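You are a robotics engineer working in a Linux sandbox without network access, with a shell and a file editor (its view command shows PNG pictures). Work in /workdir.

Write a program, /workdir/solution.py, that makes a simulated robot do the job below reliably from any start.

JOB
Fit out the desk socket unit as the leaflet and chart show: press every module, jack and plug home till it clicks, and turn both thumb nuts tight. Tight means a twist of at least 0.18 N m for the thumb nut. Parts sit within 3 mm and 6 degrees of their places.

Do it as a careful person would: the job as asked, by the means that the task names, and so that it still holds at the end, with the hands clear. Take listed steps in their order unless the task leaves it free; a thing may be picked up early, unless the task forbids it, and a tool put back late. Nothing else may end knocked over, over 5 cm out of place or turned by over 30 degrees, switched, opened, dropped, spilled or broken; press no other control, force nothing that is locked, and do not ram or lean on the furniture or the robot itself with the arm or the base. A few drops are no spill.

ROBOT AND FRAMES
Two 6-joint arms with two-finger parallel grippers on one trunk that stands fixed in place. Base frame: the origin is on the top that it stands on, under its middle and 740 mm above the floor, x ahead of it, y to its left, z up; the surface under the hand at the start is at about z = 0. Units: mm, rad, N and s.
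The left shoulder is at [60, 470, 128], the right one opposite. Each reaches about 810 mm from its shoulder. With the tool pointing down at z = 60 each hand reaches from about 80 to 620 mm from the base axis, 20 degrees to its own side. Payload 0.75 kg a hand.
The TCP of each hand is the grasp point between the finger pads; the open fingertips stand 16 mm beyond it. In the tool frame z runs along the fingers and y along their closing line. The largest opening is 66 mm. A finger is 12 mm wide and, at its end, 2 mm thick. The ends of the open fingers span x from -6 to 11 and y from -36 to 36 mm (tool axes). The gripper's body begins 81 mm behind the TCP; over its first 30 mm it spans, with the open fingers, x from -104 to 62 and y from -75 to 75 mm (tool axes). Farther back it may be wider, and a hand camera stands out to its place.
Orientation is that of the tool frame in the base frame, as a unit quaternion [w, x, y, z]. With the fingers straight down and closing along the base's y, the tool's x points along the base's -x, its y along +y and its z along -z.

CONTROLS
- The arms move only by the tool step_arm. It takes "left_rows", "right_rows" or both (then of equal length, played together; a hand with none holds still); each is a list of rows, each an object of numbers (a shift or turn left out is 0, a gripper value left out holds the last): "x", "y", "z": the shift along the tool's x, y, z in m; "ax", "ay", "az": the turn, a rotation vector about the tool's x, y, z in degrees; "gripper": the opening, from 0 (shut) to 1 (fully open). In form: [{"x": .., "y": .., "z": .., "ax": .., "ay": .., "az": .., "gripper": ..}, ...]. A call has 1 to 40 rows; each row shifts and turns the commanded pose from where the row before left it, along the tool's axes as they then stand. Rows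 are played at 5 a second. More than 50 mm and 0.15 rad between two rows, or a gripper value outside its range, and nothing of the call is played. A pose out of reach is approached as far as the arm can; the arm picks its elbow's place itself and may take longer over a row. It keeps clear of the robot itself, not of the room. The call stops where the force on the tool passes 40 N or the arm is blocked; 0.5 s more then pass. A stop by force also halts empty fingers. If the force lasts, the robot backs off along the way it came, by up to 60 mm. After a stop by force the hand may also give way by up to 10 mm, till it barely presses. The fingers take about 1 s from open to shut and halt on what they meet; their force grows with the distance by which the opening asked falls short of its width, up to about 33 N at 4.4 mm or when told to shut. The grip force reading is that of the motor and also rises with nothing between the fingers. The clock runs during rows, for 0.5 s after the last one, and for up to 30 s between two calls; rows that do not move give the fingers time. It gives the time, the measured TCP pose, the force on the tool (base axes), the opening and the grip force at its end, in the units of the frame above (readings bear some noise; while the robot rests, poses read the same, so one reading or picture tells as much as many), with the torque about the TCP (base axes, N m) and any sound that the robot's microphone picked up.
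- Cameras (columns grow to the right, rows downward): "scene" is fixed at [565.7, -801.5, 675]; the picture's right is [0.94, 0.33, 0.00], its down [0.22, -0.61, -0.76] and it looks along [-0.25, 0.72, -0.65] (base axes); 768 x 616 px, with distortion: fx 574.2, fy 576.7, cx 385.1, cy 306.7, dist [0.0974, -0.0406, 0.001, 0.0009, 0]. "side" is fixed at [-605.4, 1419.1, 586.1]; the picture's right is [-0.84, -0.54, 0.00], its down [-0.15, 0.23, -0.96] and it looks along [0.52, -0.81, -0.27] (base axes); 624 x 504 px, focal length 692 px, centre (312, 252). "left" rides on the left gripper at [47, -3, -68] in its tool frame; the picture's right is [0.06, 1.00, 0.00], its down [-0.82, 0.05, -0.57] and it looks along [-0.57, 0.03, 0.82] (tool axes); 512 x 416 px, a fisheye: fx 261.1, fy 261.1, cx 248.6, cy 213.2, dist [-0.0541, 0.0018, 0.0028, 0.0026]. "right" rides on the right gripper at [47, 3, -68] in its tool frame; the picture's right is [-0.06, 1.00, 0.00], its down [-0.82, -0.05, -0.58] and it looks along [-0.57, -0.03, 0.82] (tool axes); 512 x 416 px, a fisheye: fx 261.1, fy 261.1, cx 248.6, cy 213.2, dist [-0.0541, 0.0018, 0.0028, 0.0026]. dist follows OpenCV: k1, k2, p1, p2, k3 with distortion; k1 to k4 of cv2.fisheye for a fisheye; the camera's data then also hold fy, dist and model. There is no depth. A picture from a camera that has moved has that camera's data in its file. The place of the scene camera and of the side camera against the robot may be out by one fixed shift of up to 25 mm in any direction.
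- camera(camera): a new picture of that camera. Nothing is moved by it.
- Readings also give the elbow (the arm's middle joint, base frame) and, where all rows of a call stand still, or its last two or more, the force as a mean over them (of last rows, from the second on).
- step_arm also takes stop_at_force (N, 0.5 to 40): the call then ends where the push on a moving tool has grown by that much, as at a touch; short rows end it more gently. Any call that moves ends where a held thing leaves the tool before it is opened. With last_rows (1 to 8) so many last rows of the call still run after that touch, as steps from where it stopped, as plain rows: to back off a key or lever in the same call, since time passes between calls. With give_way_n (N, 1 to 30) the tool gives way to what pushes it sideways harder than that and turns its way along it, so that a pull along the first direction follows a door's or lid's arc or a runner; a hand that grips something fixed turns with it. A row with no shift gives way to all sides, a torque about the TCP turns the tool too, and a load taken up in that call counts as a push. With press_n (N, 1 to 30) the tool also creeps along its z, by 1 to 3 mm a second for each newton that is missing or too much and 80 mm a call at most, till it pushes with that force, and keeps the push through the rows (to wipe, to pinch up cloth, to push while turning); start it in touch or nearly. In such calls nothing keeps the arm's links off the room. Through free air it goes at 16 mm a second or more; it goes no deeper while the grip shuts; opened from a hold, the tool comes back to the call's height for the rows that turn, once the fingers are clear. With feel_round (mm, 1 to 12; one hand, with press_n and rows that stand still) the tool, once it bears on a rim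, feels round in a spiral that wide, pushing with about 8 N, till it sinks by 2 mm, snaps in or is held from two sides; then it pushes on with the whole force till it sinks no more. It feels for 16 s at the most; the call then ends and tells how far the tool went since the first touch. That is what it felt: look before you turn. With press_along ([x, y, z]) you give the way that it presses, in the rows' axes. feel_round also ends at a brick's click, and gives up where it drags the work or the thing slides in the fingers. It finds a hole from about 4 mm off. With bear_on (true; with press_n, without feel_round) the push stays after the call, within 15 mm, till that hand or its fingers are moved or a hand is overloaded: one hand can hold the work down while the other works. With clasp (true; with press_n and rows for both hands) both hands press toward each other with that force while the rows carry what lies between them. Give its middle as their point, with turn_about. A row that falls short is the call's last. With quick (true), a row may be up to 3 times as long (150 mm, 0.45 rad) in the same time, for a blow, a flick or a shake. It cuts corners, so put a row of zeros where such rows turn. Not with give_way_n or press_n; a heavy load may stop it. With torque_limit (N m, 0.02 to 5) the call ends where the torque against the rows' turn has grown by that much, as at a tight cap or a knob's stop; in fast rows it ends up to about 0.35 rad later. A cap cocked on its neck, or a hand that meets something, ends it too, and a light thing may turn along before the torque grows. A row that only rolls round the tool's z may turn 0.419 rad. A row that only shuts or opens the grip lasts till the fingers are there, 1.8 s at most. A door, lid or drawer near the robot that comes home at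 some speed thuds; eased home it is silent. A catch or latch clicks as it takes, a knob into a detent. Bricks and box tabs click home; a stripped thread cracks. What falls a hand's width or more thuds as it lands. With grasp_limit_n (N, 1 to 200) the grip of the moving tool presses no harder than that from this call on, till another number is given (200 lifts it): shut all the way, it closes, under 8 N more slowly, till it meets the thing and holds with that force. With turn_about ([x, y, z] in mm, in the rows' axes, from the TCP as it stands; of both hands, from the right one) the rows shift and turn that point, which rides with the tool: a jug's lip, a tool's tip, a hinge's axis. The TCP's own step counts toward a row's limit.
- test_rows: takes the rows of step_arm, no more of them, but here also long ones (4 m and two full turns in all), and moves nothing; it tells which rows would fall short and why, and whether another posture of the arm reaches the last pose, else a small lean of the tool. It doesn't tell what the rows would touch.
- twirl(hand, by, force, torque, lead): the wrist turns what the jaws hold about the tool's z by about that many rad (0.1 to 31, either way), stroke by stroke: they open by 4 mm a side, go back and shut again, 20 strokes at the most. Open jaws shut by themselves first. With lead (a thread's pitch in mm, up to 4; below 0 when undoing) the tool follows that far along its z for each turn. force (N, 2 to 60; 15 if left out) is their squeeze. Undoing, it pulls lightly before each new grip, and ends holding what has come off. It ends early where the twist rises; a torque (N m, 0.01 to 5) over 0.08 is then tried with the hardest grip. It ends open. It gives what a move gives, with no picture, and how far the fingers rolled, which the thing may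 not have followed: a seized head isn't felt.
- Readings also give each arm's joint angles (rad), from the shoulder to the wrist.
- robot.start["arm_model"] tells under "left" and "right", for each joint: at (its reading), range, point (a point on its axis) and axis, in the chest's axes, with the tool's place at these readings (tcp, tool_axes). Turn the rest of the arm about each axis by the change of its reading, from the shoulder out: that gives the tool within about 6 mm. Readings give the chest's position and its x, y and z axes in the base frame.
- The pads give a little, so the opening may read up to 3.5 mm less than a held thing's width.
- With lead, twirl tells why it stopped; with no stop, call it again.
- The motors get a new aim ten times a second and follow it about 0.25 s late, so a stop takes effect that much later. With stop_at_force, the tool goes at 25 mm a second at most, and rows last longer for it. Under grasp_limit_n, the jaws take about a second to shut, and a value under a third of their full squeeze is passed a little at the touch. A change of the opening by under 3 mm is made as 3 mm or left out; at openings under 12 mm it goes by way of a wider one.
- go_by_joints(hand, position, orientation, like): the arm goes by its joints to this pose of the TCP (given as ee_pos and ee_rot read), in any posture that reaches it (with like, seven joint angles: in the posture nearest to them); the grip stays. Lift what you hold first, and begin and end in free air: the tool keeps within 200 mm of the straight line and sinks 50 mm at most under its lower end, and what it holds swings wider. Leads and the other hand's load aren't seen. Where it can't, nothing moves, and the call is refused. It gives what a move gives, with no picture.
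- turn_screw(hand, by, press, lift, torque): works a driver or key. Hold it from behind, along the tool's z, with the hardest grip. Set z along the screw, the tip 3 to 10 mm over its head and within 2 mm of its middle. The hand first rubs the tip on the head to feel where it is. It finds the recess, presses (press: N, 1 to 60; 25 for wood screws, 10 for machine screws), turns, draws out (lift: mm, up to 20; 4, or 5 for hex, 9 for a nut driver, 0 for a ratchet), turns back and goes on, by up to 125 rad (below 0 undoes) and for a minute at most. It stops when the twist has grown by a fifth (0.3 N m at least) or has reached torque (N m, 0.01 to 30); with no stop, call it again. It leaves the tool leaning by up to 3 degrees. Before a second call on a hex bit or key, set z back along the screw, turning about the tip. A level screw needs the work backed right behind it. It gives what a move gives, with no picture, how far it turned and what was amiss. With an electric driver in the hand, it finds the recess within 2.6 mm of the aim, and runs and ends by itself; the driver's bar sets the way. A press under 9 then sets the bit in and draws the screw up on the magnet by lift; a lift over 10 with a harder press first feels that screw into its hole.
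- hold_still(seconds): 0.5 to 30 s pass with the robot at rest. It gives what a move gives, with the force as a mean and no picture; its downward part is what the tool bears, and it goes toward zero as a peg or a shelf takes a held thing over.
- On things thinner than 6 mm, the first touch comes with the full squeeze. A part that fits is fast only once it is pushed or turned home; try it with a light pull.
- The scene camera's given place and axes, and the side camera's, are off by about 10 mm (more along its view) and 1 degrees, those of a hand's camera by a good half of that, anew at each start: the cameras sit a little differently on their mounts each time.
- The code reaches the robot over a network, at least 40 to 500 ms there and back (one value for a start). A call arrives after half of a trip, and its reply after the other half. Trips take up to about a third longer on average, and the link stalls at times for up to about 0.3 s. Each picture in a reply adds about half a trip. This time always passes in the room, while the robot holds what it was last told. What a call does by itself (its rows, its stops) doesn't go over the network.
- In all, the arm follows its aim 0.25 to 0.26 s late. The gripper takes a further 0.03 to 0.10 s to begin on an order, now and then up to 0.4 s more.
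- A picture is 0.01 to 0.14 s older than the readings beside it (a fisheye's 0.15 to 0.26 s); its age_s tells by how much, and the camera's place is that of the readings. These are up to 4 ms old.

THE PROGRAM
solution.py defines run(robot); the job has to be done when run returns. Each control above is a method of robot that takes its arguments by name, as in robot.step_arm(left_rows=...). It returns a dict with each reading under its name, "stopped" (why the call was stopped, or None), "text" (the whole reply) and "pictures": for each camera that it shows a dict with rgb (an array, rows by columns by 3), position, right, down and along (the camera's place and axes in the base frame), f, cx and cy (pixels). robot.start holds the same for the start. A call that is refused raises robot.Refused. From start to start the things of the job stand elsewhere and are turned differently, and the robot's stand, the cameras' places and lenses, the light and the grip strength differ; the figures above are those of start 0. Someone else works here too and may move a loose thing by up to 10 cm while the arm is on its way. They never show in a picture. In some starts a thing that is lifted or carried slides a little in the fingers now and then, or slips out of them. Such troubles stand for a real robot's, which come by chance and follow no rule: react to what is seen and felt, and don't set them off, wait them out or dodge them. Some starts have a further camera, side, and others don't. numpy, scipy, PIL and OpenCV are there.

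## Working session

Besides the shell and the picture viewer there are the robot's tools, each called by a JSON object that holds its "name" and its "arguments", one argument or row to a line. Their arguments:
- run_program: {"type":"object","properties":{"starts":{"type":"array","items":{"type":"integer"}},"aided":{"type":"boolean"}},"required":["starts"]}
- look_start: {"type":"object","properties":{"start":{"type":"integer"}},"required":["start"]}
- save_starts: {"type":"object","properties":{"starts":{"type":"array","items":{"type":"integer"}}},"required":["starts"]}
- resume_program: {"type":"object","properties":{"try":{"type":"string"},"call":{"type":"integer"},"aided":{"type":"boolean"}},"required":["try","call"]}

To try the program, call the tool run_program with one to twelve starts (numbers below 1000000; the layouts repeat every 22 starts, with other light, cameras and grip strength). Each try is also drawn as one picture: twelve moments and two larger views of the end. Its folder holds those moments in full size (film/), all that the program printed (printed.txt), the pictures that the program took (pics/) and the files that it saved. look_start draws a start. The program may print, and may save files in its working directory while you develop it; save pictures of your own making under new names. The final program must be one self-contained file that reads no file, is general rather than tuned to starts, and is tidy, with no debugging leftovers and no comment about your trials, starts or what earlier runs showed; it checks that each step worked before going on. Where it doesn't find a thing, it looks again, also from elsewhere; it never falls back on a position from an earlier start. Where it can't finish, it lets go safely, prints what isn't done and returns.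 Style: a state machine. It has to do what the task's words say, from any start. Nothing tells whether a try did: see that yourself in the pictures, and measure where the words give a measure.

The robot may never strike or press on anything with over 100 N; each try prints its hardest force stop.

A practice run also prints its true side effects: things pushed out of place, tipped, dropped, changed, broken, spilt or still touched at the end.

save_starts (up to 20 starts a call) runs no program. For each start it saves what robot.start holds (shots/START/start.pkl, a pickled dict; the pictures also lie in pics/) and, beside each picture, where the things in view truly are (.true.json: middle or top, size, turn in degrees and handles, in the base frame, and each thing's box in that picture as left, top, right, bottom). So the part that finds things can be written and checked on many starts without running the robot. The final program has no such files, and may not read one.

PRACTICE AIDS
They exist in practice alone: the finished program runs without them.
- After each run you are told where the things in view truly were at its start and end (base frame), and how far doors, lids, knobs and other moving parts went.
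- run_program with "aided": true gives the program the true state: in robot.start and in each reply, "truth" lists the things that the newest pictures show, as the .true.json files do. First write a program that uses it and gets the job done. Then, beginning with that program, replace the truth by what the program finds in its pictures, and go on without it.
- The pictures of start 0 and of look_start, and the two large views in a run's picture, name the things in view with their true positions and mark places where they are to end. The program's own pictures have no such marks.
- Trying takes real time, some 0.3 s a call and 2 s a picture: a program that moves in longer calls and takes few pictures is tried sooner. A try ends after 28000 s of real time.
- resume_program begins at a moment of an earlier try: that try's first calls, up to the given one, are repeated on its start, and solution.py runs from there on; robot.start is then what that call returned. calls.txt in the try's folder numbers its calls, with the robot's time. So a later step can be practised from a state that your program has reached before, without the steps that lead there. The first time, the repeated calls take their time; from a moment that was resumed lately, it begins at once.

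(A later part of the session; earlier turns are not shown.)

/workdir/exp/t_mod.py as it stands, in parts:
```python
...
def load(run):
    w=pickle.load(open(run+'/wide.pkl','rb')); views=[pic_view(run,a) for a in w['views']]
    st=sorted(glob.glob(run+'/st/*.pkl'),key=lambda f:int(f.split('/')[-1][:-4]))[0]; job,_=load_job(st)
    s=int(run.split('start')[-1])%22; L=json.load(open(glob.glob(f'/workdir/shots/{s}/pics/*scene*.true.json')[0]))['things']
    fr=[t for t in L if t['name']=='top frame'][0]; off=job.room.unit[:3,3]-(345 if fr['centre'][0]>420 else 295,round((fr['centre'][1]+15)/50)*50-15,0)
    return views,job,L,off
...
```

```bash
cd /workdir; cat src/i_plan.py; cat exp/dev.py; cat exp/lib.py
```

```text
# ---------------------------------------------------------------- planning how a thing gets to its place

SLACKS = ((8.0, 0.0), (4.5, 0.3), (2.2, 1.3))
PASS_SLACK, PASS_COST, RELAY_COST = 6.0, 3.0, 3.0
STEEPEST = 32
SKEWS = (-28, -14, 14, 28)
SIGHT_LINE = np.array([-44.5, 0, 78.5])


def tool_at(tips, closing, approach):
    """The tool's pose with the middle of its fingertips at a point."""
    R = np.stack([np.cross(closing, approach), closing, approach], -1)
    return pose(tips - R @ TIP, R)


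def crowding(gaps):
    return np.where(gaps > -2.5, 3 * np.exp(-np.maximum(gaps, -3) / 1.3), np.inf)


class Grasps:
    """All the ways to hold a kind of thing, as poses of the tool in the thing's axes."""

    def __init__(self, shape, sites):
        found = []
        for height, axis, width, beyond, cost in sites:
            ways = [exp_rot(axis * angle) @ (EX if axis is EZ else -EZ) for angle in circle_steps(15)]
            tools = np.array([tool_at(EZ * height + way * beyond, axis * side, way) for way in ways for side in (1, -1)])
            rest = shape.boxes[(shape.boxes[:, 0, 2] > height) | (shape.boxes[:, 1, 2] < height)]
            if len(rest) and axis is not EZ:
                tools = tools[clearance(gripper_hulls(width), tools, Blocks([(rest, pose(), 0)]), 3) > 0.8]
            found += [(T, EZ * height, width, cost) for T in tools]
        self.tools, self.points, self.widths, self.costs = map(np.array, zip(*found))
        self.takers = np.flatnonzero(angle_to(self.tools[:, :3, 2], -EZ) < STEEPEST)
        self.passes = self.passing(self.tools, self.widths)

    def passing(self, tools, widths):
        """What it costs to hand the thing from each of some grasps to each of those that can put it in."""
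        costs = np.full((len(tools), len(self.takers)), np.inf)
        hulls = {width: gripper_hulls(width, width + 2 * PASS_SLACK, body_margin=16) for width in set(widths)}
        for column, k in enumerate(self.takers):
            boxes = gripper_boxes(self.widths[k], self.widths[k] + 2 * PASS_SLACK)
            blocks = Blocks([(boxes, self.tools[k], 16.0 * (np.arange(len(boxes)) >= len(boxes) - len(BODY_BOXES)))])
            angles = angle_to(tools[:, :3, 2], self.tools[k, :3, 2])
            for width in hulls:
                rows = np.flatnonzero((widths == width) & (angles > 70))
                gaps = clearance(hulls[width], tools[rows], blocks, 8)
                costs[rows, column] = np.where(gaps > 1, crowding(gaps - 2), np.inf) + ((angles[rows] - 110) / 70) ** 2
        return costs + PASS_COST + self.costs[self.takers]


def access(arm, tools, widths, blocks, lift, mishaps=()):
    """For tool poses at which the fingers take or leave a thing: the cost of each, and the opening to come or go with."""
    shape, tools = tools.shape[:-2], tools.reshape(-1, 4, 4)
    widths = np.broadcast_to(widths, shape).ravel()
    costs, openings, tilts = np.full(len(tools), np.inf), widths.copy(), angle_to(tools[:, :3, 2], -EZ)
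    live = np.flatnonzero(tilts < 55)
    reach = [strain(arm.geometry.rough_joints(T)) for T in (tools[live], tools[live] @ pose((0, 0, -50)), shifted(tools[live], EZ * lift))]
    reach = reach[0] + 0.3 * (reach[1] + reach[2])
    live, reach = live[np.isfinite(reach)], reach[np.isfinite(reach)]
    for width in set(widths[live]):
        rows = live[widths[live] == width]
        for slack, price in SLACKS:
            opening = min(width + 2 * slack, OPENING)
            hulls = gripper_hulls(width, opening)
            heights = ((tools[rows, 2, :3] @ hulls.corners.reshape(-1, 3).T) - np.repeat(hulls.margins, 8)).min(1) + tools[rows, 2, 3]
            rows, heights = rows[heights > 0], heights[heights > 0]
            gaps = clearance(hulls, tools[rows], blocks, 6)
            cost = price + crowding(gaps) + crowding(2 * heights)
            openings[rows[cost < costs[rows]]] = opening
            costs[rows] = np.minimum(costs[rows], cost)
            rows = rows[gaps < 3.5]
    costs[live] += reach + 0.5 * (tilts[live] / 30) ** 2
    for hand, T in mishaps:
        unlike = (norm(tools[:, :3, 3] - T[:3, 3], axis=1) / 20) ** 2 + (norm(tools[:, :3, :3] - T[:3, :3], axis=(1, 2)) / 0.5) ** 2
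        costs += 1.5 * np.exp(-unlike) * (hand == arm.hand)
    return costs.reshape(shape), openings.reshape(shape)


def cheapest(costs):
    return np.unravel_index(np.argmin(costs), costs.shape)


def free_places(room, thing, blocks, middle, spread):
    """Poses in which a thing can be set down on the table round a point, and what each costs."""
    spots = level_shifts(180, 10, 480) + (290, 0, 0)
    local = (spots + EZ * 4) @ blocks.back[:, :3, :3].reshape(-1, 3).T
    free = box_distance(local.reshape(len(spots), -1, 3) + blocks.back[:, :3, 3], blocks.half).min(1)
    rating = norm((spots - middle)[:, :2] / spread, axis=1) + 3 * np.exp(-(free - 0.6 * thing.shape.radius) / 14)
    chosen = []
    for spot in spots[np.argsort(rating)[:400]]:
        if len(chosen) < 6 and all(norm(spot - other) > 42 for other in chosen):
            chosen.append(spot)
    yaws = room.unit[:3, :3] @ rot_z(circle_steps(45))
    rests = [(thing.resting(thing.kind.rests[number] @ rot_z(flip)), cost) for number, cost in thing.kind.relays.items()
             for flip in circle_steps(180 if number or thing.kind.rests[0] is not UPRIGHT else 360)]
    places = np.concatenate([pose(spot, yaws) @ T for spot in chosen for T, _ in rests])
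    costs = np.repeat([cost for _ in chosen for _, cost in rests], len(yaws))
    gaps = clearance(shape_hulls(thing.shape, pose()), places, blocks, 12)
    return places[gaps > 3], (costs + crowding((gaps - 3) / 2))[gaps > 3]


Pick = collections.namedtuple("Pick", "cost arm pose number tool opening")


class Plan:
    """What it costs to get a thing to its seat, or only aside, from each way of holding it in either hand.

    It may go straight in, pass from hand to hand in the air, or be set down and taken anew."""

    def __init__(self, mover, thing, aside=False):
        kind, room = thing.kind, mover.room
        kind.grasps = grasps = kind.grasps or Grasps(thing.shape, kind.sites)
        self.mover, self.thing, self.grasps, self.aside = mover, thing, grasps, aside
        self.blocks, self.seats = room.blocks([thing]), room.seats(thing)
        if aside:
            side = math.copysign(1, thing.last_seen[1] if thing.pose is None else thing.middle[1])
            self.places, self.place_costs = free_places(room, thing, self.blocks, (250, 330 * side, 0), 150)
        else:
            self.places, self.place_costs = free_places(room, thing, self.blocks, (230, 0, 0), (150, 70))
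        arms = list(mover.arms.values())
        inserts = {arm: self.insertions(arm, grasps.tools, grasps.widths)[0].min(0) for arm in arms}
        downs = {arm: self.reaches(arm, self.places, grasps.tools, grasps.widths)[0] for arm in arms}
        self.values, self.onward = inserts, self.place_costs
        for _ in range(4):
            if not aside:
                takes = [(downs[arm] + grasps.costs + self.values[arm]).min(1, initial=np.inf) for arm in arms]
                self.onward = self.place_costs + RELAY_COST + np.minimum(*takes)
            self.values = {arm: np.minimum.reduce([inserts[arm], self.handovers(arm, grasps.passes).min(1),
                                                   (downs[arm] + self.onward[:, None]).min(0, initial=np.inf)]) for arm in arms}

    def reaches(self, arm, poses, tools, widths):
        return access(arm, poses[:, None] @ tools, widths, self.blocks, 45, self.thing.mishaps)

    def insertions(self, arm, tools, widths):
        """What it costs to put the thing in with each of some grasps; a slender thing is not to be seen end on."""
        end_on = np.exp(-(angle_to(unit(apply(tools, SIGHT_LINE) - tools[:, :3, 3]), -EZ) / 17) ** 2) * (self.thing.kind not in (MODULE, NUT))
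        tilts = angle_to(tools[:, :3, 2], -EZ)
        rows = np.flatnonzero((tilts < STEEPEST + 6) & (not self.aside))
        costs, openings = np.full((len(self.seats), len(tools)), np.inf), np.zeros((len(self.seats), len(tools)))
        costs[:, rows], openings[:, rows] = access(arm, shifted(self.seats, EZ * 1.5)[:, None] @ tools[rows], widths[rows], self.blocks,
                                                   self.thing.kind.depth + 30, self.thing.mishaps)
        return costs + 1.2 * (tilts / 30) ** 2 + 3 * end_on, openings

    def handovers(self, arm, passes):
        takers = self.grasps.takers
        spoilt = sum(2.0 * (hand == "pass") * (norm(self.grasps.tools[takers] - T, axis=(1, 2)) < 1) for hand, T in self.thing.mishaps)
        return passes + self.values[self.mover.other(arm)][takers] + spoilt

    def pick(self, arms):
        """The best way to take the thing up. Where no square grasp will do, the fingers come askew and turn it as they shut."""
        poses, grasps, options = self.thing.pose @ pose(R=rot_z(circle_steps(360 / self.thing.turns))), self.grasps, []
        for skews in ((0,), SKEWS):
            for arm, skew in itertools.product(arms, skews):
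                points = (poses[:, None] @ pose(grasps.points))[..., :3, 3]
                tools = pose(points, rot_z(rad(skew))) @ pose(-points) @ poses[:, None] @ grasps.tools
                costs, openings = access(arm, tools, grasps.widths + abs(skew) / 4, self.blocks, 45, self.thing.mishaps)
                costs += grasps.costs + self.values[arm] + 0.15 * norm((tools - arm.tool)[..., :3, :3], axis=(2, 3)) + abs(skew) / 6
                k = cheapest(costs)
                options.append(Pick(costs[k], arm, poses[k[0]], k[1], inv(poses[k[0]]) @ tools[k], openings[k]))
            best = min(options, key=lambda option: option.cost)
            if best.cost < 10:
                break
        return best

    def next_move(self, arm):
        """(cost, state, what that state needs) of the best move for an arm that holds the thing."""
        tools, widths = inv(arm.grasp)[None], np.array([arm.held_width])
        inserts, releases = self.insertions(arm, tools, widths)
        passes = self.handovers(arm, self.grasps.passing(tools, widths))[0]
        options = [(inserts.min(), State.INSERT, (self.seats[inserts.argmin()], releases[inserts.argmin(), 0])),
                   (passes.min(), State.HAND_OVER, self.grasps.takers[passes.argmin()])]
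        if len(self.places):
            downs, openings = self.reaches(arm, self.places, tools, widths)
            downs = downs[:, 0] + self.onward
            options.append((downs.min(), State.SET_DOWN, (self.places[downs.argmin()], openings[downs.argmin(), 0])))
        return min(options, key=lambda option: option[0])


def meeting(mover, giver, grasp, opening):
    """The pose in the air at which the other hand can best take the giver's load with a grasp."""
    taker = mover.other(giver)
    tools = {giver: inv(giver.grasp), taker: grasp}
    left, right = (tools[mover.arms[hand]] for hand in HANDS)
    across = unit(right[:3, 2] - left[:3, 2])
    ahead = unit(np.cross(across, 0.02 * left[:3, 0] - left[:3, 2] - right[:3, 2]))
    between = pose((left[:3, 3] + right[:3, 3]) / 2, np.stack([ahead, across, np.cross(ahead, across)], 1))
    R = np.concatenate([rot_z(rad(yaw)) @ rot_x(rad(roll)) @ rot_y(circle_steps(24)) for yaw in (-30, -15, 0, 15, 30) for roll in (-20, 0, 20)])
    poses = np.concatenate([pose(place, R) for place in itertools.product((230, 280, 330), (-50, 0, 50), (150, 190, 230))]) @ inv(between)
    costs, joints = (poses[:, 2, 3] - 150) / 150, {}
    for arm, T in tools.items():
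        joints[arm] = arm.geometry.rough_joints(poses @ T)
        costs += strain(joints[arm]) + 0.4 * strain(arm.geometry.rough_joints(poses @ T @ pose((0, 0, -70))))
        costs += 0.05 * np.nan_to_num(np.abs(joints[arm] - USUAL)).sum(1)
    best = np.argsort(costs)[:120]
    best, blocks = best[np.isfinite(costs[best])], mover.room.blocks(more=[slab(45)])
    for arm in tools:
        best = best[arm_gaps(arm, joints[arm][best], mover.hulls(arm, opening), blocks) > 15]
    if not len(best):
        raise Trouble("the hands cannot meet")
    return poses[best[0]]
"""dev wrapper: logs, state pickles, resume"""
import sys; sys.path.insert(0,'/workdir/exp')
import lib
from lib import *
import traceback, copy, json
class Proxy:
    def __init__(s,robot,n=0): s.r=robot; s.n=n; s.t=robot.start['t']; s.start=robot.start; s.Refused=robot.Refused; s.picn={}; s.truths=open('truth.pkl','wb')
    def __getattr__(s,name):
        f=getattr(s.r,name)
        def g(**k):
            s.n+=1; r=f(**k); s.t=r.get('t',s.t) or s.t
            if r.get('truth'): pickle.dump((s.n,r['truth']),s.truths); s.truths.flush()
            if name!='camera':
                e=extra(r['text']).replace('; the commanded pose is now the measured one','')
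                if e: lib.log('    TEXT',e[:300])
            return r
        return g
def fmt(a):
    if isinstance(a,np.ndarray): return '['+' '.join('%.1f'%x for x in a.ravel())+']'
    if isinstance(a,float): return '%.1f'%a
    if isinstance(a,(list,tuple)): return '('+', '.join(x if isinstance(x,str) else '%.2f'%x if isinstance(x,float) else fmt(x) for x in a)+')'
    return str(a)
def run(robot,resume=None,patch=None,stop=None,hook=None):
    out=open('log.txt','w'); shows=open('shows.pkl','wb'); os.makedirs('st',exist_ok=True)
    P=Proxy(robot,int(resume.split('/')[-1].split('.')[0]) if resume else 0)
    moves=open('moves.pkl','wb'); play0=lib.Body.play
    def play(s,commands,widths=None,**o):
        pre={a.hand:dict(q0=a.q,c0=a.command,bias=a.bias.copy(),cmds=np.array(c)) for a,c in commands.items()}
        try: return play0(s,commands,widths,**o)
        finally:
            for a in commands: pickle.dump(dict(pre[a.hand],hand=a.hand,n=P.n,q1=a.q,o=o,stopped=s.stopped,force=a.force),moves)
            moves.flush()
    lib.Body.play=play
    def log(*a,job=None,state=None,arm=None,way=None,slow=None):
        if way is not None: pickle.dump(dict(hand=arm.hand,n=P.n,way=np.array(way),slow=slow),moves)
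        print('%d %.0f %.0f'%(P.n,P.t,time.process_time()),*map(fmt,a),file=out,flush=True)
        if job is not None and state.name in('CHOOSE','DECIDE','RECOVER'):
            r,job.body.robot=job.body.robot,None
            try: pickle.dump((job,state.name,{k:getattr(lib,k).grasps for k in KINDS}),open('st/%d.pkl'%P.n,'wb'))
            finally: job.body.robot=r
        if job is not None and hook: hook(job,state)
        if job is not None and stop and stop(job,state): raise KeyboardInterrupt
    def show(view,tag,thing,T,at=None):
        pickle.dump(dict(n=view.call,tag=tag,name=thing.name,T=T,at=at,view={k:x for k,x in view.__dict__.items() if k not in('tone','free','unmasked','maps')}),shows); shows.flush()
    lib.log,lib.show=log,show
    look0=lib.Body.look
    def look(s,arm):
        v=look0(s,arm); v.call=P.n; P.first=v.first=getattr(P,'__dict__').get('first',v.number-1); return v
    lib.Body.look=look
    seek0=lib.Scout.seek
    def seek(s,things,around,views=()):
        if views: pickle.dump(dict(views=[({k:x for k,x in v.__dict__.items() if k not in('tone','free','unmasked','maps')}) for v in views],unit=s.room.unit),open('wide.pkl','wb'))
        return seek0(s,things,around,views)
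    lib.Scout.seek=seek
    try:
        if resume:
            job,state=load_job('/workdir/runs/'+resume); job.body.robot=P
            if patch: patch(job)
            job.run(State[state])
        else: Job(P).run()
    except KeyboardInterrupt: print('stopped by dev')
    except Exception: log(traceback.format_exc()); print(traceback.format_exc()[-600:])
    log('END')
import glob,pickle,time,sys,os,re
def log(*a,**k): pass
def show(*a,**k): pass
for _f in sorted(glob.glob('/workdir/src/[a-y]_*.py')): exec(compile(open(_f).read(),_f,'exec'))
np.set_printoptions(suppress=True,linewidth=200,precision=2)
def tool(p,yaw=0,tilt=0,roll=0): return pose(p,rot_z(rad(yaw))@rot_y(rad(tilt))@rot_x(rad(roll))@DOWN)
def bgr(v): return np.clip(24*np.expm1(v.tone[:,:,::-1]/TONES),0,255).astype(np.uint8)
def overlay(v,items,s=2,box=None,gamma=1.0,rot=False,mask=False):
    im=bgr(v)
    if gamma!=1: im=(255*(im/255.)**gamma).astype(np.uint8)
    if mask: im[cv2.morphologyEx(v.free,cv2.MORPH_GRADIENT,np.ones((2,2),np.uint8))>0]=(255,0,0)
    x0,y0=0,0
    if box is not None:
        x0,y0,x1,y1=[int(b) for b in box]; im=cv2.copyMakeBorder(im,600,600,600,600,0)[y0+600:y1+600,x0+600:x1+600]
    im=cv2.resize(im,None,fx=s,fy=s,interpolation=cv2.INTER_CUBIC if s>1 else cv2.INTER_AREA)
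    for k,(sh,T) in enumerate(items):
        idx=seen_points(v,sh,T,[it for j,it in enumerate(items) if j!=k],most=5000) if hasattr(sh,'n1') else slice(None)
        for u in (v.project(apply(T,sh.points[idx]))-(x0,y0)+0.5)*s-0.5:
            cv2.circle(im,(int(u[0]*16),int(u[1]*16)),10 if s<4 else 14,[(0,255,0),(255,0,255),(0,255,255),(255,255,0)][k%4],-1,cv2.LINE_AA,4)
    return cv2.rotate(im,cv2.ROTATE_180) if rot else im
def zoom(v,p,r,items=(),size=300,gamma=.6,**kw):
    c=np.clip(v.project(p),-200,700); k=norm(v.project(p+v.T[:3,0]*r)-v.project(p)); k=min(max(int(k),8),250)
    return cv2.resize(overlay(v,list(items),size/2/k,(int(c[0])-k,int(c[1])-k,int(c[0])+k,int(c[1])+k),gamma=gamma,rot=True,**kw),(size,size))
def label(im,t):
    for k,l in enumerate(t.split('\n')):
        cv2.putText(im,l,(2,11+12*k),0,.4,(0,0,0),3); cv2.putText(im,l,(2,11+12*k),0,.4,(255,255,255),1)
    return im
def mont(ims,n,out):
    H=max(i.shape[0] for i in ims); W=max(i.shape[1] for i in ims)
    ims=[cv2.copyMakeBorder(i,0,H-i.shape[0],0,W-i.shape[1],0) for i in ims]
    while len(ims)%n: ims.append(np.zeros_like(ims[0]))
    cv2.imwrite(out,np.vstack([np.hstack(ims[i:i+n]) for i in range(0,len(ims),n)]))
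def extra(text): return ' | '.join(l for l in text.split('\n') if l.strip() and not re.match(r'(t:|stops so far|left_|right_|chest|(left|right) joints allow)',l))
def pack(v): return (cv2.imencode('.png',v.tone)[1],{k:x for k,x in v.__dict__.items() if k not in('tone','free','unmasked','maps')})
def unpack(e):
    v=View.__new__(View); v.__dict__.update(e[1]); v.tone=cv2.imdecode(e[0],1); v.maps=None
    v.free=np.zeros(v.tone.shape[:2],np.uint8); v.free[3:-3,3:-3]=1
    y,x=np.ogrid[:v.height,:v.width]; v.free[np.hypot(x-v.centre[0],y-v.centre[1])>262]=0; v.unmasked=v.free.copy()
    if hasattr(v,'tool'): mask_own_fingers(v,inv(v.tool)@v.T,v.opening)
    return v
def rectify(v,z,xr,yr,s=1):
    X,Y=np.meshgrid(np.arange(xr[1],xr[0],-1/s),np.arange(yr[1],yr[0],-1/s),indexing='ij'); uv=v.project(np.stack([X,Y,X*0+z],-1))
    return (sample(bgr(v),uv)*v.is_free(uv)[...,None]).astype(np.uint8)
KINDS='MODULE JACK FRAME NUT PLUG CHARGER STICK RECEIVER DONGLE'.split()
def load_job(path):
    job,state,_=pickle.load(open(path,'rb')); fresh={t.name:t for t in make_things()}
    for t in job.room.things:
        f=fresh[t.name]
        if job.plan and job.plan.thing is t: f.kind.grasps=t.kind.grasps
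        t.kind,t.shape,t.seat=f.kind,f.shape,f.seat
        for k,x in f.__dict__.items(): t.__dict__.setdefault(k,x)
    return job,state
EYES={}
def pic_view(run,attrs,n=None):
    fs=sorted((f for f in glob.glob(run+'/pics/*.png') if not f.split('/')[-1].startswith('000')),key=lambda f:int(f.split('/')[-1].split('_')[0]))
    f=[fs[attrs['number']-1-attrs.get('first',0)]]; assert attrs['hand'] in f[0].split('/')[-1]
    tone=cv2.GaussianBlur(np.log1p(cv2.imread(f[0])[:,:,::-1].astype(np.float32)/24),(0,0),0.6)
    v=unpack((cv2.imencode('.png',np.round(tone*TONES).astype(np.uint8))[1],{k:x for k,x in attrs.items() if k!='tool'})); v.tool=attrs['tool']
    if run not in EYES:
        st=sorted(glob.glob(run+'/st/*.pkl'),key=lambda f:int(f.split('/')[-1][:-4]))[0]; EYES[run]={h:a.geometry.eye for h,a in pickle.load(open(st,'rb'))[0].body.arms.items()}
    mask_own_fingers(v,EYES[run][v.hand],v.opening); return v
def read_shows(run):
    out=[]; f=open(run+'/shows.pkl','rb')
    while True:
        try: out.append(pickle.load(f))
        except EOFError: return out
```

```bash
cd /workdir; cat src/b_vision.py
```

```text
# ---------------------------------------------------------------- pictures

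TONES = 100
FAINT = 0.045


class View:
    """One picture, in logarithmic tones, with its lens. T is the camera's pose (x right, y down, z along)."""

    def __init__(self, picture):
        self.height, self.width = picture["rgb"].shape[:2]
        self.focal = np.array([picture["f"], picture.get("fy", picture["f"])], float)
        self.centre = np.array([picture["cx"], picture["cy"]], float)
        self.dist = np.array(picture.get("dist", np.zeros(5)), float)
        self.fisheye = picture.get("model") == "fisheye"
        u, _, vt = np.linalg.svd(np.array([picture["right"], picture["down"], picture["along"]], float).T)
        self.T = pose(picture["position"], u @ vt)
        tone = cv2.GaussianBlur(np.log1p(picture["rgb"].astype(np.float32) / 24), (0, 0), 0.6)
        self.tone = np.round(tone * TONES).astype(np.uint8)
        self.maps = None
        self.free = np.zeros((self.height, self.width), np.uint8)
        self.free[3:-3, 3:-3] = 1
        if self.fisheye:
            y, x = np.ogrid[:self.height, :self.width]
            self.free[np.hypot(x - self.centre[0], y - self.centre[1]) > 262] = 0

    def pixels(self, P):
        """Pixels of points given in the camera's axes."""
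        k = self.dist
        if self.fisheye:
            r = np.hypot(P[..., 0], P[..., 1]) + 1e-9
            t = np.arctan2(r, P[..., 2])
            s = np.minimum(t * t, 2.0)
            xy = P[..., :2] * (t * (1 + s * (k[0] + s * (k[1] + s * (k[2] + s * k[3])))) / r)[..., None]
        else:
            xy = P[..., :2] / np.maximum(P[..., 2:], 1.0)
            x, y = xy[..., 0], xy[..., 1]
            s = np.minimum(x * x + y * y, 1.2)
            gain = 1 + s * (k[0] + s * (k[1] + s * k[4]))
            xy = np.stack([x * gain + 2 * k[2] * x * y + k[3] * (s + 2 * x * x),
                           y * gain + 2 * k[3] * x * y + k[2] * (s + 2 * y * y)], -1)
        return xy * self.focal + self.centre

    def project(self, P):
        return self.pixels((np.asarray(P, float) - self.T[:3, 3]) @ self.T[:3, :3])

    def rays(self, uv):
        """Unit rays through pixels, in the outer axes."""
        uv = np.asarray(uv, float).reshape(-1, 1, 2)
        K = np.array([[self.focal[0], 0, self.centre[0]], [0, self.focal[1], self.centre[1]], [0, 0, 1]])
        undo = cv2.fisheye.undistortPoints if self.fisheye else cv2.undistortPoints
        xy = undo(uv, K, self.dist).reshape(-1, 2)
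        return unit(np.c_[xy, np.ones(len(xy))]) @ self.T[:3, :3].T

    def on_plane(self, uv, z):
        d = self.rays(uv)
        return self.T[:3, 3] + d * ((z - self.T[2, 3]) / np.minimum(d[:, 2], -1e-3))[:, None]

    def is_free(self, uv):
        u = np.clip(uv[..., 0] + 0.5, 0, self.width - 1).astype(int)
        v = np.clip(uv[..., 1] + 0.5, 0, self.height - 1).astype(int)
        return self.free[v, u] > 0


def sample(image, uv):
    """Bilinear values of an image at pixels of any array shape."""
    flat = np.asarray(uv, np.float32).reshape(-1, 2)
    n = len(flat)
    padded = np.zeros((-(-max(n, 1) // 256) * 256, 2), np.float32)
    padded[:n] = flat
    out = cv2.remap(image, padded.reshape(-1, 256, 2), None, cv2.INTER_LINEAR, borderMode=cv2.BORDER_REPLICATE)
    return out.reshape(len(padded), -1)[:n].reshape(uv.shape[:-1] + image.shape[2:]).astype(np.float32)


# ---------------------------------------------------------------- shapes

SHARP, CONTOUR, CREASE = range(3)


def box_corners(boxes):
    return np.stack([boxes[:, pick, (0, 1, 2)] for pick in np.ndindex(2, 2, 2)], 1)


class Shape:
    """A rigid thing: points on its edges for finding it, and boxes that fill it.

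    A sharp edge shows when either of its faces does, a contour when just one does, a crease when both do."""

    def __init__(self, pitch):
        self.pitch = pitch
        self.rows, self.boxes, self.cores = [], [], []
        self.face, self.marked, self.rocker = None, None, False

    def edge(self, a, b, n1, n2=None, weight=1.0, style=SHARP):
        a, b = np.array(a, float), np.array(b, float)
        n = max(1, round(norm(b - a) / self.pitch))
        for i in range(n):
            self.rows.append(np.r_[a + (b - a) * (i + 0.5) / n, unit(b - a), n1, n1 if n2 is None else n2, weight, style])

    def solid(self, lo, hi, inset=0.2):
        self.boxes.append(np.array([lo, hi], float))
        self.cores.append(self.boxes[-1] + [[inset], [-inset]])

    def box(self, lo, hi, skip=(), solid=True, radius=0.0, weight=1.0):
        """A box with its twelve edges, less those of the faces named in skip (as "-z")."""
        corners = np.array([lo, hi], float) + [[radius], [-radius]]
        for axis in range(3):
            i, j = [k for k in range(3) if k != axis]
            for si, sj in ((0, 0), (0, 1), (1, 0), (1, 1)):
                if "-+"[si] + "xyz"[i] in skip or "-+"[sj] + "xyz"[j] in skip:
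                    continue
                ends = corners.copy()
                ends[:, i], ends[:, j] = corners[si, i], corners[sj, j]
                n1, n2 = np.eye(3)[i] * (2 * si - 1), np.eye(3)[j] * (2 * sj - 1)
                if not radius:
                    self.edge(*ends, n1, n2, weight)
                    continue
                fan = [n1 * math.cos(a) + n2 * math.sin(a) for a in np.linspace(0, math.pi / 2, 7)]
                for k in (1, 3, 5):
                    self.edge(*(ends + radius * fan[k]), fan[k - 1], fan[k + 1], weight, CONTOUR)
                self.edge(*(ends + radius * fan[3]), n1, n2, weight * 0.3, CREASE)
        if solid:
            self.solid(lo, hi, 0.2 + 0.33 * radius)

    def block(self, sx, sy, z0, z1, **options):
        self.box((-sx / 2, -sy / 2, z0), (sx / 2, sy / 2, z1), **options)

    def outline(self, points, normal, weight=1.0):
        for a, b in zip(points, np.roll(points, -1, axis=0)):
            self.edge(a, b, normal, weight=weight)

    def rectangle(self, x, y, z, sx, sy, weight=1.0, up=1):
        self.outline([(x + i * sx / 2, y + j * sy / 2, z) for i, j in ((-1, -1), (1, -1), (1, 1), (-1, 1))], EZ * up, weight)

    def circle(self, x, y, z, diameter, weight=1.0, up=1, rim=False):
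        n = max(12, round(math.pi * diameter / self.pitch))
        for a in (np.arange(n) + 0.5) * 2 * math.pi / n:
            out = rot_z(a)[:, 0]
            self.rows.append(np.r_[np.array([x, y, z]) + out * diameter / 2, np.cross(EZ, out), EZ * up,
                                   out if rim else EZ * up, weight, SHARP])

    def cylinder(self, x, y, z0, z1, diameter, rims=(1, -1), weight=1.0):
        for up in rims:
            self.circle(x, y, z1 if up > 0 else z0, diameter, weight, up, rim=True)
        step = 2 * math.pi / (24 if diameter > 10 else 12)
        for a in np.arange(0, 2 * math.pi - 1e-6, step):
            p = np.array([x, y, 0]) + rot_z(a)[:, 0] * diameter / 2
            self.edge(p + EZ * z0, p + EZ * z1, rot_z(a - step / 2)[:, 0], rot_z(a + step / 2)[:, 0], weight, CONTOUR)
        for a in (0.25, 0.6, 0.97, 1.32) if diameter > 10 else (0.785,):
            u, v = math.cos(a) * diameter / 2, math.sin(a) * diameter / 2
            self.solid((x - u, y - v, z0), (x + u, y + v, z1))

    def done(self):
        rows = np.array(self.rows)
        self.points, self.tangents, self.n1, self.n2 = (rows[:, i:i + 3].copy() for i in (0, 3, 6, 9))
        self.weights, self.styles = rows[:, 12].copy(), rows[:, 13].astype(int)
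        self.boxes, self.cores = np.array(self.boxes), np.array(self.cores)
        self.lo, self.hi = self.boxes[:, 0].min(0), self.boxes[:, 1].max(0)
        self.middle, self.radius = (self.lo + self.hi) / 2, norm(self.hi - self.lo) / 2
        self.corners = box_corners(self.boxes).reshape(-1, 3)
        sizes = self.boxes[:, 1] - self.boxes[:, 0]
        pick = np.searchsorted(np.cumsum(sizes.prod(1)), (np.arange(60) + 0.5) / 60 * sizes.prod(1).sum())
        scatter = np.outer(np.arange(60), (0.8192, 0.6710, 0.5497)) % 1 - 0.5
        self.inner = self.boxes.mean(1)[pick] + scatter * np.maximum(sizes[pick] - 3, 0)
        del self.rows
        return self

    def facing(self, eye):
        """Which edge points are turned to an eye given in the shape's axes."""
        d = unit(eye - self.points)
        c1, c2 = (d * self.n1).sum(1), (d * self.n2).sum(1)
        return np.choose(self.styles, [np.maximum(c1, c2) > 0.08, (c1 > 0) != (c2 > 0), np.minimum(c1, c2) > 0.15])


def joined(parts, reach):
    """One shape from the edges near the origin of several, given as (shape, pose) and square to each other."""
    whole = Shape(2)
    for shape, T in parts:
        R = T[:3, :3].T
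        rows = np.c_[apply(T, shape.points), shape.tangents @ R, shape.n1 @ R, shape.n2 @ R, shape.weights * shape.pitch / 2, shape.styles]
        whole.rows += list(rows[norm(rows[:, :3], axis=1) < reach])
        whole.boxes += list(np.sort(apply(T, shape.boxes), axis=1))
        whole.cores += list(np.sort(apply(T, shape.cores), axis=1))
    return whole.done()


def shaded(eye, points, boxes):
    """Which points have one of the boxes between them and the eye (all in the same axes)."""
    if not len(points):
        return np.zeros(0, bool)
    d = (points - eye).astype(np.float32)
    d[np.abs(d) < 1e-6] = 1e-6
    near, far = np.zeros((len(points), len(boxes)), np.float32), np.ones((len(points), len(boxes)), np.float32)
    lo, hi = (boxes[:, 0] - eye).astype(np.float32), (boxes[:, 1] - eye).astype(np.float32)
    for k in range(3):
        t0, t1 = lo[:, k] / d[:, k:k + 1], hi[:, k] / d[:, k:k + 1]
        near, far = np.maximum(near, np.minimum(t0, t1)), np.minimum(far, np.maximum(t0, t1))
    return (near < far).any(1)


def in_sight(view, points, others):
    """Those of the other things, given as (shape, pose), that are near the lines from the camera to the points."""
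    if not len(points) or not others:
        return []
    middle, eye = points.mean(0), view.T[:3, 3]
    line = middle - eye
    centres = np.array([T[:3, :3] @ shape.middle + T[:3, 3] for shape, T in others]) - eye
    off = norm(centres - np.clip(centres @ line / (line @ line), 0, 1)[:, None] * line, axis=1) - norm(points - middle, axis=1).max()
    return [other for other, distance in zip(others, off) if distance < other[0].radius]


def hidden(view, points, others):
    """Which points lie behind one of the other things."""
    out = np.zeros(len(points), bool)
    for shape, T in in_sight(view, points, others):
        back = inv(T)
        eye, local = apply(back, view.T[:3, 3]), apply(back, points)
        maybe = np.flatnonzero(shaded(eye, local, np.array([[shape.lo - 1, shape.hi + 1]])))
        out[maybe] |= shaded(eye, local[maybe], shape.cores)
    return out


def seen_points(view, shape, T, others=(), most=600):
    """Indices of the edge points of a shape at T that the view shows."""
    eye = apply(inv(T), view.T[:3, 3])
    index = np.flatnonzero(shape.facing(eye))
    index = index[view.is_free(view.project(apply(T, shape.points[index])))]
    if len(index) > most:
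        index = index[np.linspace(0, len(index) - 1, most).astype(int)]
    index = index[~shaded(eye, shape.points[index], shape.cores)]
    return index[~hidden(view, apply(T, shape.points[index]), others)]


# ---------------------------------------------------------------- fitting a shape to the edges of pictures

class Edges:
    """The steps of brightness that a view has across the edges of a shape at one pose."""

    def __init__(self, view, shape, T, index, reach):
        self.view = view
        local = shape.points[index]
        P = apply(T, local)
        uv = view.project(P)
        along = view.project(P + shape.tangents[index] @ T[:3, :3].T * 0.2) - uv
        length = norm(along, axis=1)
        along /= length[:, None] + 1e-9
        self.local, self.uv, self.across = local, uv, along[:, ::-1] * (1, -1)
        self.weight = shape.weights[index] * np.minimum(length * 5 * shape.pitch / 2, 1.0)
        self.index = index
        half = int(math.ceil(reach / 0.75)) + 2
        steps = np.arange(-half, half + 1) * 0.75
        grid = uv[:, None] + self.across[:, None] * steps[:, None]
        profile = sum(sample(view.tone, grid + along[:, None] * s) for s in (-1.2, 0, 1.2)) / (3 * TONES)
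        slope = norm(profile[:, 2:] - profile[:, :-2], axis=2) * (view.is_free(grid[:, 1:-1]))
        a, b, c = slope[:, :-2], slope[:, 1:-1], slope[:, 2:]
        peak = np.where((b > a) & (b >= c) & (a > 0) & (c > 0), b, 0)
        offset = steps[2:-2] + 0.75 * np.clip(0.5 * (a - c) / np.minimum(a - 2 * b + c, -1e-6), -0.5, 0.5)
        best = np.argsort(-peak, axis=1)[:, :4]
        self.offset = np.take_along_axis(offset, best, 1)
        strength = np.take_along_axis(peak, best, 1) ** 2
        self.strength = strength / (strength + FAINT ** 2)

    def misfit(self, T, spread):
        """For each point: the way to the likeliest step (pixels), how sure that is, and the pixels' gradient."""
        P = apply(T, self.local)
        uv = self.view.project(P)
        gap = self.offset - ((uv - self.uv) * self.across).sum(1)[:, None]
        trust = self.strength / (1 + (gap / spread) ** 2) ** 2
        pick = trust.argmax(1)[:, None]
        gradient = ((self.view.project(P + np.eye(3)[:, None] * 0.1) - uv) * self.across).sum(2).T * 10
        return np.take_along_axis(gap, pick, 1)[:, 0], np.take_along_axis(trust, pick, 1)[:, 0], gradient, P


class Fit:
    """A fitted pose with its score (0 to 1), the weight of edge seen and the information in the pictures."""

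    def __init__(self, T, score=0.0, seen=0.0, information=None):
        self.T, self.score, self.seen, self.information, self.merit = T, score, seen, information, 0.0


def fit_shape(views, shape, T, firmness, others=(), reaches=(6, 3, 2), anchor=None, most=600):
    """Move a shape from T until its edges lie on those of the views.

    firmness is the information (6 x 6, for a nudge of the pose) that ties it to anchor."""
    anchor = T if anchor is None else anchor
    fit = Fit(T)
    for reach in reaches:
        sets = [Edges(v, shape, T, seen_points(v, shape, T, others, most), reach) for v in views]
        sets = [e for e in sets if len(e.local) > 5]
        if not sets:
            return Fit(T)
        for spread in (reach * 0.7, reach * 0.5, max(reach * 0.35, 0.8)):
            H, g, hit, total = np.zeros((6, 6)), np.zeros(6), 0.0, 0.0
            for edges in sets:
                gap, trust, gradient, P = edges.misfit(T, spread)
                J = np.c_[gradient, np.cross(P - T[:3, 3], gradient)]
                w = trust * edges.weight / max(spread, 1.0) ** 2
                H += J.T @ (J * w[:, None])
                g += J.T @ (gap * w)
                hit, total = hit + (trust * edges.weight).sum(), total + edges.weight.sum()
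            T = nudged(T, np.linalg.solve(H + firmness, g + firmness @ difference(anchor, T)))
        fit = Fit(T, hit / max(total, 1e-6), total, H)
    return fit


def firm(shift, turn, R=np.eye(3), lever=(0, 0, 0)):
    """Information for standard deviations in mm and degrees along the axes R, at a point that lies at lever from the origin."""
    sd = np.r_[np.broadcast_to(shift, 3), np.radians(np.broadcast_to(turn, 3))]
    carry = np.eye(6)
    carry[:3, 3:] = np.cross(np.eye(3), lever).T
    carry = np.kron(np.eye(2), R.T) @ carry
    return carry.T @ np.diag(1 / sd ** 2) @ carry


# ---------------------------------------------------------------- searching for a shape

def edge_maps(view):
    """For eight directions, how much of an edge runs that way near each pixel of the picture at half size."""
    if view.maps is None:
        gx, gy = (cv2.Sobel(view.tone, cv2.CV_32F, i, 1 - i, scale=0.19 / TONES) for i in (1, 0))
        xx, yy, xy = (gx * gx).sum(2), (gy * gy).sum(2), (gx * gy).sum(2)
        power = xx + yy
        level = power / (power + (1.3 * FAINT) ** 2) * view.free
        c, s = (xx - yy) / (power + 1e-9), 2 * xy / (power + 1e-9)
        maps = [cv2.GaussianBlur(level * (np.maximum(c * math.cos(a) + s * math.sin(a), 0) ** 2 - 0.15), (0, 0), 1.2)[::2, ::2]
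                for a in circle_steps(45)]
        view.maps = np.clip(np.array(maps) * 127, -127, 127).astype(np.int8)
    return view.maps


def scan(views, shape, T, shifts, others=(), most=70):
    """How well a shape's outline lies on the edges of the views at each of many shifts from T."""
    scores, total = np.zeros(len(shifts)), 1e-6
    for view in views:
        maps, index = edge_maps(view), seen_points(view, shape, T, others, most)
        P = apply(T, shape.points[index])
        along = view.project(P + shape.tangents[index] @ T[:3, :3].T * 0.2) - view.project(P)
        weight = shape.weights[index] * np.minimum(norm(along, axis=1) * 2.5 * shape.pitch, 1.0)
        way = np.round(np.arctan2(-along[:, 0], along[:, 1]) / (math.pi / 8)).astype(int) % 8
        local, moves = (a.astype(np.float32) for a in (apply(inv(view.T), P), shifts @ view.T[:3, :3]))
        for i in range(0, len(shifts), 400):
            uv = (view.pixels(local + moves[i:i + 400, None]) / 2 + 0.5).astype(int)
            scores[i:i + 400] += maps[way, np.clip(uv[..., 1], 0, maps.shape[1] - 1), np.clip(uv[..., 0], 0, maps.shape[2] - 1)] @ weight
        total += 127 * weight.sum()
    return scores / total


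def level_shifts(reach, step, reach_y=None):
    """A square grid of shifts along x and y."""
    xs, ys = (np.arange(-(r // step), r // step + 1) * step for r in (reach, reach_y or reach))
    return np.stack(np.meshgrid(xs, ys, [0.0]), -1).reshape(-1, 3)


def best_starts(views, shape, poses, shifts, count, others=(), most=70, apart=4.0):
    """The few poses, unlike each other, that the scans of the given ones rate best."""
    rated = []
    for T in poses:
        scores = scan(views, shape, T, shifts, others, most)
        rated += [(scores[i], shifted(T, shifts[i])) for i in np.argsort(-scores)[:1 + len(shifts) // 100]]
    starts = []
    for _, T in sorted(rated, key=lambda r: -r[0]):
        if len(starts) < count and all(np.abs(apply(T, shape.corners) - apply(S, shape.corners)).max() > apart for S in starts):
            starts.append(T)
    return starts


def best_fit(views, shape, starts, firmness, others=(), **options):
    return max((fit_shape(views, shape, T, firmness, others, **options) for T in starts), key=lambda fit: fit.score)


def turned(T, point, degrees):
    """T turned about the upright through a point, by each of some angles."""
    return pose(point, rot_z(rad(degrees))) @ pose(-np.asarray(point)) @ T


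# ---------------------------------------------------------------- colours

# Red less green, blue less green and brightness, in logarithmic tones against the table's: each a mean and a spread.
COLOURS = {"table": ((0, 0, -0.1), (0.025, 0.028, 0.35)), "white": ((-0.035, 0.08, 0.12), (0.025, 0.03, 0.25)),
           "grey": ((-0.06, 0.125, -0.25), (0.025, 0.03, 0.25)), "red": ((0.66, 0.05, -0.6), (0.18, 0.06, 0.3)),
           "black": ((-0.04, 0.1, -0.95), (0.03, 0.045, 0.35)), "yellow": ((0.14, -0.62, -0.15), (0.07, 0.24, 0.3)),
           "orange": ((0.46, -0.35, -0.3), (0.08, 0.16, 0.28)), "green": ((-0.5, -0.24, -0.48), (0.19, 0.12, 0.3)),
           "purple": ((0.21, 0.6, -0.32), (0.07, 0.16, 0.28))}
NEUTRAL = ("white", "grey", "black")


def tints(view, uv):
    tone = sample(view.tone, uv) / TONES
    return np.stack([tone[..., 0] - tone[..., 1], tone[..., 2] - tone[..., 1], tone.mean(-1)], -1)


def colour_shares(view, uv):
    """For pixels, how likely each colour is: a dict of arrays."""
    tint = tints(view, uv) - view.table
    odds = {name: np.exp(-0.5 * (((tint - mean) / spread) ** 2).sum(-1)) for name, (mean, spread) in COLOURS.items()}
    total = sum(odds.values()) + 0.003
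    shares = {name: value / total for name, value in odds.items()}
    plain = sum(shares[name] for name in NEUTRAL)
    return {name: 0.45 * plain + 0.55 * share if name in NEUTRAL else share for name, share in shares.items()}
```

```bash
cd /workdir; ls start0 start0/pics; cat exp/sm.py | head -50; cat lg; cat exp/sh.py; cat exp/asym.py | head -30
```

```text
start0:
pics

start0/pics:
000_left.json
000_left.png
000_right.json
000_right.png
000_scene.json
000_scene.png
000_side.json
000_side.png
import sys,glob,re,collections
for run in sorted(glob.glob('/workdir/runs/'+sys.argv[1]+'*'),key=lambda r:int(r.split('start')[-1])):
    L=open(run+'/log.txt').read().split('\n'); thing=None; tr=collections.Counter(); first={}; ins=collections.Counter()
    for l in L:
        w=l.split(' ',3)
        if len(w)<4: continue
        m=re.match(r'([A-Z_]+) (.*)',w[3])
        if m and m[1] in('TROUBLE','REFUSED'): k=(thing,m[2][:32]); tr[k]+=1; first.setdefault(k,w[0])
        elif m:
            thing=m[2].replace(' jack','').replace(' module','').replace(' thumb','')
            if m[1] in('INSERT','PRESS','SEEK','SET_DOWN','HAND_OVER'): ins[thing,m[1][:3]]+=1
    print(run.split('/')[-1],L[-2].split(' ')[:3],'many:',' '.join('%s/%s%d'%(*k,n) for k,n in ins.items() if n>2))
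    for k,n in tr.items(): print('    ',first[k],k[0],':',k[1],'x%d'%n if n>1 else '')
#!/bin/bash
# lg RUN from to : compact log
grep -v "  off " /workdir/runs/$1*/log.txt | awk -v a=${2:-0} -v b=${3:-99999} '$1+0>=a && $1+0<=b' | grep -v -E "${4:-APPROACH|CHOOSE|DECIDE|reached|TAKE |place 0|host 0| cal }" | sed 's/the \(left\|right\) tool went since the first touch://; s/stopped in row [0-9]* (\(left\|right\) hand)://; s/it sank and bears again, or is held from two sides/sank/' | awk '{$2="";$3="";print}' | cut -c1-${W:-130}
"""python exp/sh.py RUN n1 n2 .. [r=60] [size=250] [cols=4] : zoomed fits (n or a-b ranges); tag=xx filters"""
import sys; sys.path.insert(0,'/workdir/exp')
from lib import *
run=glob.glob('/workdir/runs/%s'%sys.argv[1])[0]; o=dict(r=45,size=250,cols=4,tag='',ov=1,out='/workdir/v/a.png'); ns=[]
for a in sys.argv[2:]:
    if '=' in a: k,v=a.split('='); o[k]=type(o[k])(v)
    elif '-' in a: ns+=range(int(a.split('-')[0]),int(a.split('-')[1])+1)
    else: ns.append(int(a))
th={t.name:t for t in make_things()}; ims=[]
for s in read_shows(run):
    if s['n'] in ns and o['tag'] in s['tag']:
        v=pic_view(run,s['view'],s['n']-int(os.environ.get('SKIP',0))); sh=th[s['name']].shape
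        ims.append(label(zoom(v,apply(s['T'],sh.middle if s['at'] is None else s['at']),o['r'],[(sh,s['T'])]*o['ov'],o['size']),'%d %s %s'%(s['n'],s['tag'],s['name'])))
mont(ims,o['cols'],o['out'])
import sys; sys.path.insert(0,'/workdir/exp')
from lib import *
import json
def truths(run):
    out={}; f=open(run+'/truth.pkl','rb')
    while True:
        try: n,t=pickle.load(f); out[n]=t
        except EOFError: return out
def items(names,pat='runs/031*'):
    for run in sorted(glob.glob('/workdir/'+pat)):
        tr=truths(run)
        for e in read_shows(run):
            if e['name'] in names and e['n'] in tr:
                T=e['T']; mid=apply(T,(0,0,21)); L=tr[e['n']]; L=L['things'] if isinstance(L,dict) else L
                if not L: continue
                t=min(L,key=lambda t:norm(np.array(t['centre'])-mid))
                if norm(np.array(t['centre'])-mid)>10 or T[2,2]<.9: continue
                d=(np.degrees(np.arctan2(T[1,0],T[0,0]))-(t['yaw']+90)+180)%360-180
                if abs(d)>160: T=T@pose(R=rot_z(np.pi))
                elif abs(d)>20: continue
                v=pic_view(run,e['view']); v.T=e['view']['T']
                yield run,e,v,T
if __name__=='__main__':
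  rows=[]
  for name in ('black carrier','white carrier','charging module'):
    U,V=np.meshgrid(np.arange(26,-26,-.3),np.arange(26,-26,-.3),indexing='ij'); acc={}; cnt=[0]*5
    for run,e,v,T in items([name]):
        for k in range(5):
            if k==0: P=np.stack([U,V,U*0+42],-1); n=EZ
            else:
```

View /workdir/start0/pics/000_scene.png

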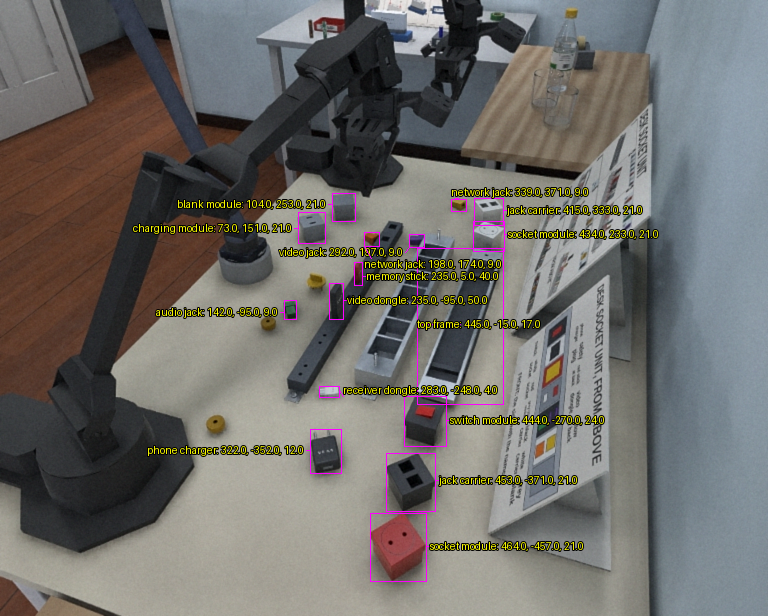

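```bash
cd /workdir; ls runs/031_start0 | head -30; cat runs/031_start9/printed.txt | head; python - <<'E'
import json
t=json.load(open('shots/0/pics/000_scene.true.json'))
t=t['things'] if isinstance(t,dict) and 'things' in t else t
for x in t: print(x)
E
```

```text
calls.txt
film
film.png
log.txt
moves.pkl
pics
printed.txt
shows.pkl
solution.py
st
truth.pkl
wide.pkl
Not done: receiver, memory stick
{'name': 'top frame', 'centre': [445.0, -15.0, 17.0], 'size': [406.0, 58.0, 10.0], 'yaw': -90.0, 'tilt': 0, 'foot_top_z': [12.0, 22.0], 'box': [417, 248, 503, 404]}
{'name': 'switch module', 'centre': [444.0, -270.0, 24.0], 'size': [47.0, 47.0, 48.0], 'yaw': -92.0, 'tilt': 0, 'foot_top_z': [0.0, 48.0], 'box': [404, 396, 446, 446]}
{'name': 'socket module', 'centre': [434.0, 233.0, 21.0], 'size': [47.0, 47.0, 42.0], 'yaw': 162.0, 'tilt': 0, 'foot_top_z': [0.0, 42.0], 'box': [473, 221, 504, 251]}
{'name': 'socket module', 'centre': [464.0, -457.0, 21.0], 'size': [47.0, 47.0, 42.0], 'yaw': 51.0, 'tilt': 0, 'foot_top_z': [0.0, 42.0], 'box': [370, 513, 426, 581]}
{'name': 'charging module', 'centre': [73.0, 151.0, 21.0], 'size': [47.0, 47.0, 42.0], 'yaw': -139.0, 'tilt': 0, 'foot_top_z': [0.0, 42.0], 'box': [298, 212, 325, 243]}
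{'name': 'jack carrier', 'centre': [453.0, -371.0, 21.0], 'size': [47.0, 47.0, 42.0], 'yaw': -135.0, 'tilt': 0, 'foot_top_z': [0.0, 42.0], 'box': [386, 453, 435, 511]}
{'name': 'jack carrier', 'centre': [415.0, 333.0, 21.0], 'size': [47.0, 47.0, 42.0], 'yaw': 125.0, 'tilt': 0, 'foot_top_z': [0.0, 42.0], 'box': [474, 198, 503, 225]}
{'name': 'blank module', 'centre': [104.0, 253.0, 21.0], 'size': [47.0, 47.0, 42.0], 'yaw': -152.0, 'tilt': 0, 'foot_top_z': [0.0, 42.0], 'box': [332, 193, 355, 221]}
{'name': 'network jack', 'centre': [339.0, 371.0, 9.0], 'size': [21.0, 18.0, 29.0], 'yaw': 66.0, 'tilt': 84, 'foot_top_z': [-2.0, 19.0], 'box': [451, 199, 466, 211]}
{'name': 'video jack', 'centre': [292.0, 197.0, 9.0], 'size': [21.0, 18.0, 29.0], 'yaw': 101.0, 'tilt': 84, 'foot_top_z': [-2.0, 19.0], 'box': [409, 234, 424, 247]}
{'name': 'network jack', 'centre': [198.0, 174.0, 9.0], 'size': [21.0, 18.0, 29.0], 'yaw': 64.0, 'tilt': 84, 'foot_top_z': [-2.0, 19.0], 'box': [364, 232, 379, 246]}
{'name': 'audio jack', 'centre': [142.0, -95.0, 9.0], 'size': [21.0, 18.0, 29.0], 'yaw': -145.0, 'tilt': 84, 'foot_top_z': [-2.0, 19.0], 'box': [284, 300, 296, 319]}
{'name': 'memory stick', 'centre': [235.0, 5.0, 40.0], 'size': [18.0, 9.0, 49.0], 'yaw': -90.0, 'tilt': 0, 'foot_top_z': [15.0, 64.0], 'box': [354, 262, 362, 285]}
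{'name': 'receiver dongle', 'centre': [283.0, -248.0, 4.0], 'size': [16.0, 8.0, 31.0], 'yaw': 116.0, 'tilt': 90, 'foot_top_z': [0.0, 8.0], 'box': [319, 386, 339, 397]}
{'name': 'video dongle', 'centre': [235.0, -95.0, 50.0], 'size': [28.0, 12.0, 69.0], 'yaw': -90.0, 'tilt': 0, 'foot_top_z': [15.0, 84.0], 'box': [329, 283, 343, 319]}
{'name': 'phone charger', 'centre': [322.0, -352.0, 12.0], 'size': [36.0, 23.0, 63.0], 'yaw': 32.0, 'tilt': 90, 'foot_top_z': [0.0, 23.0], 'box': [310, 429, 341, 473]}
```

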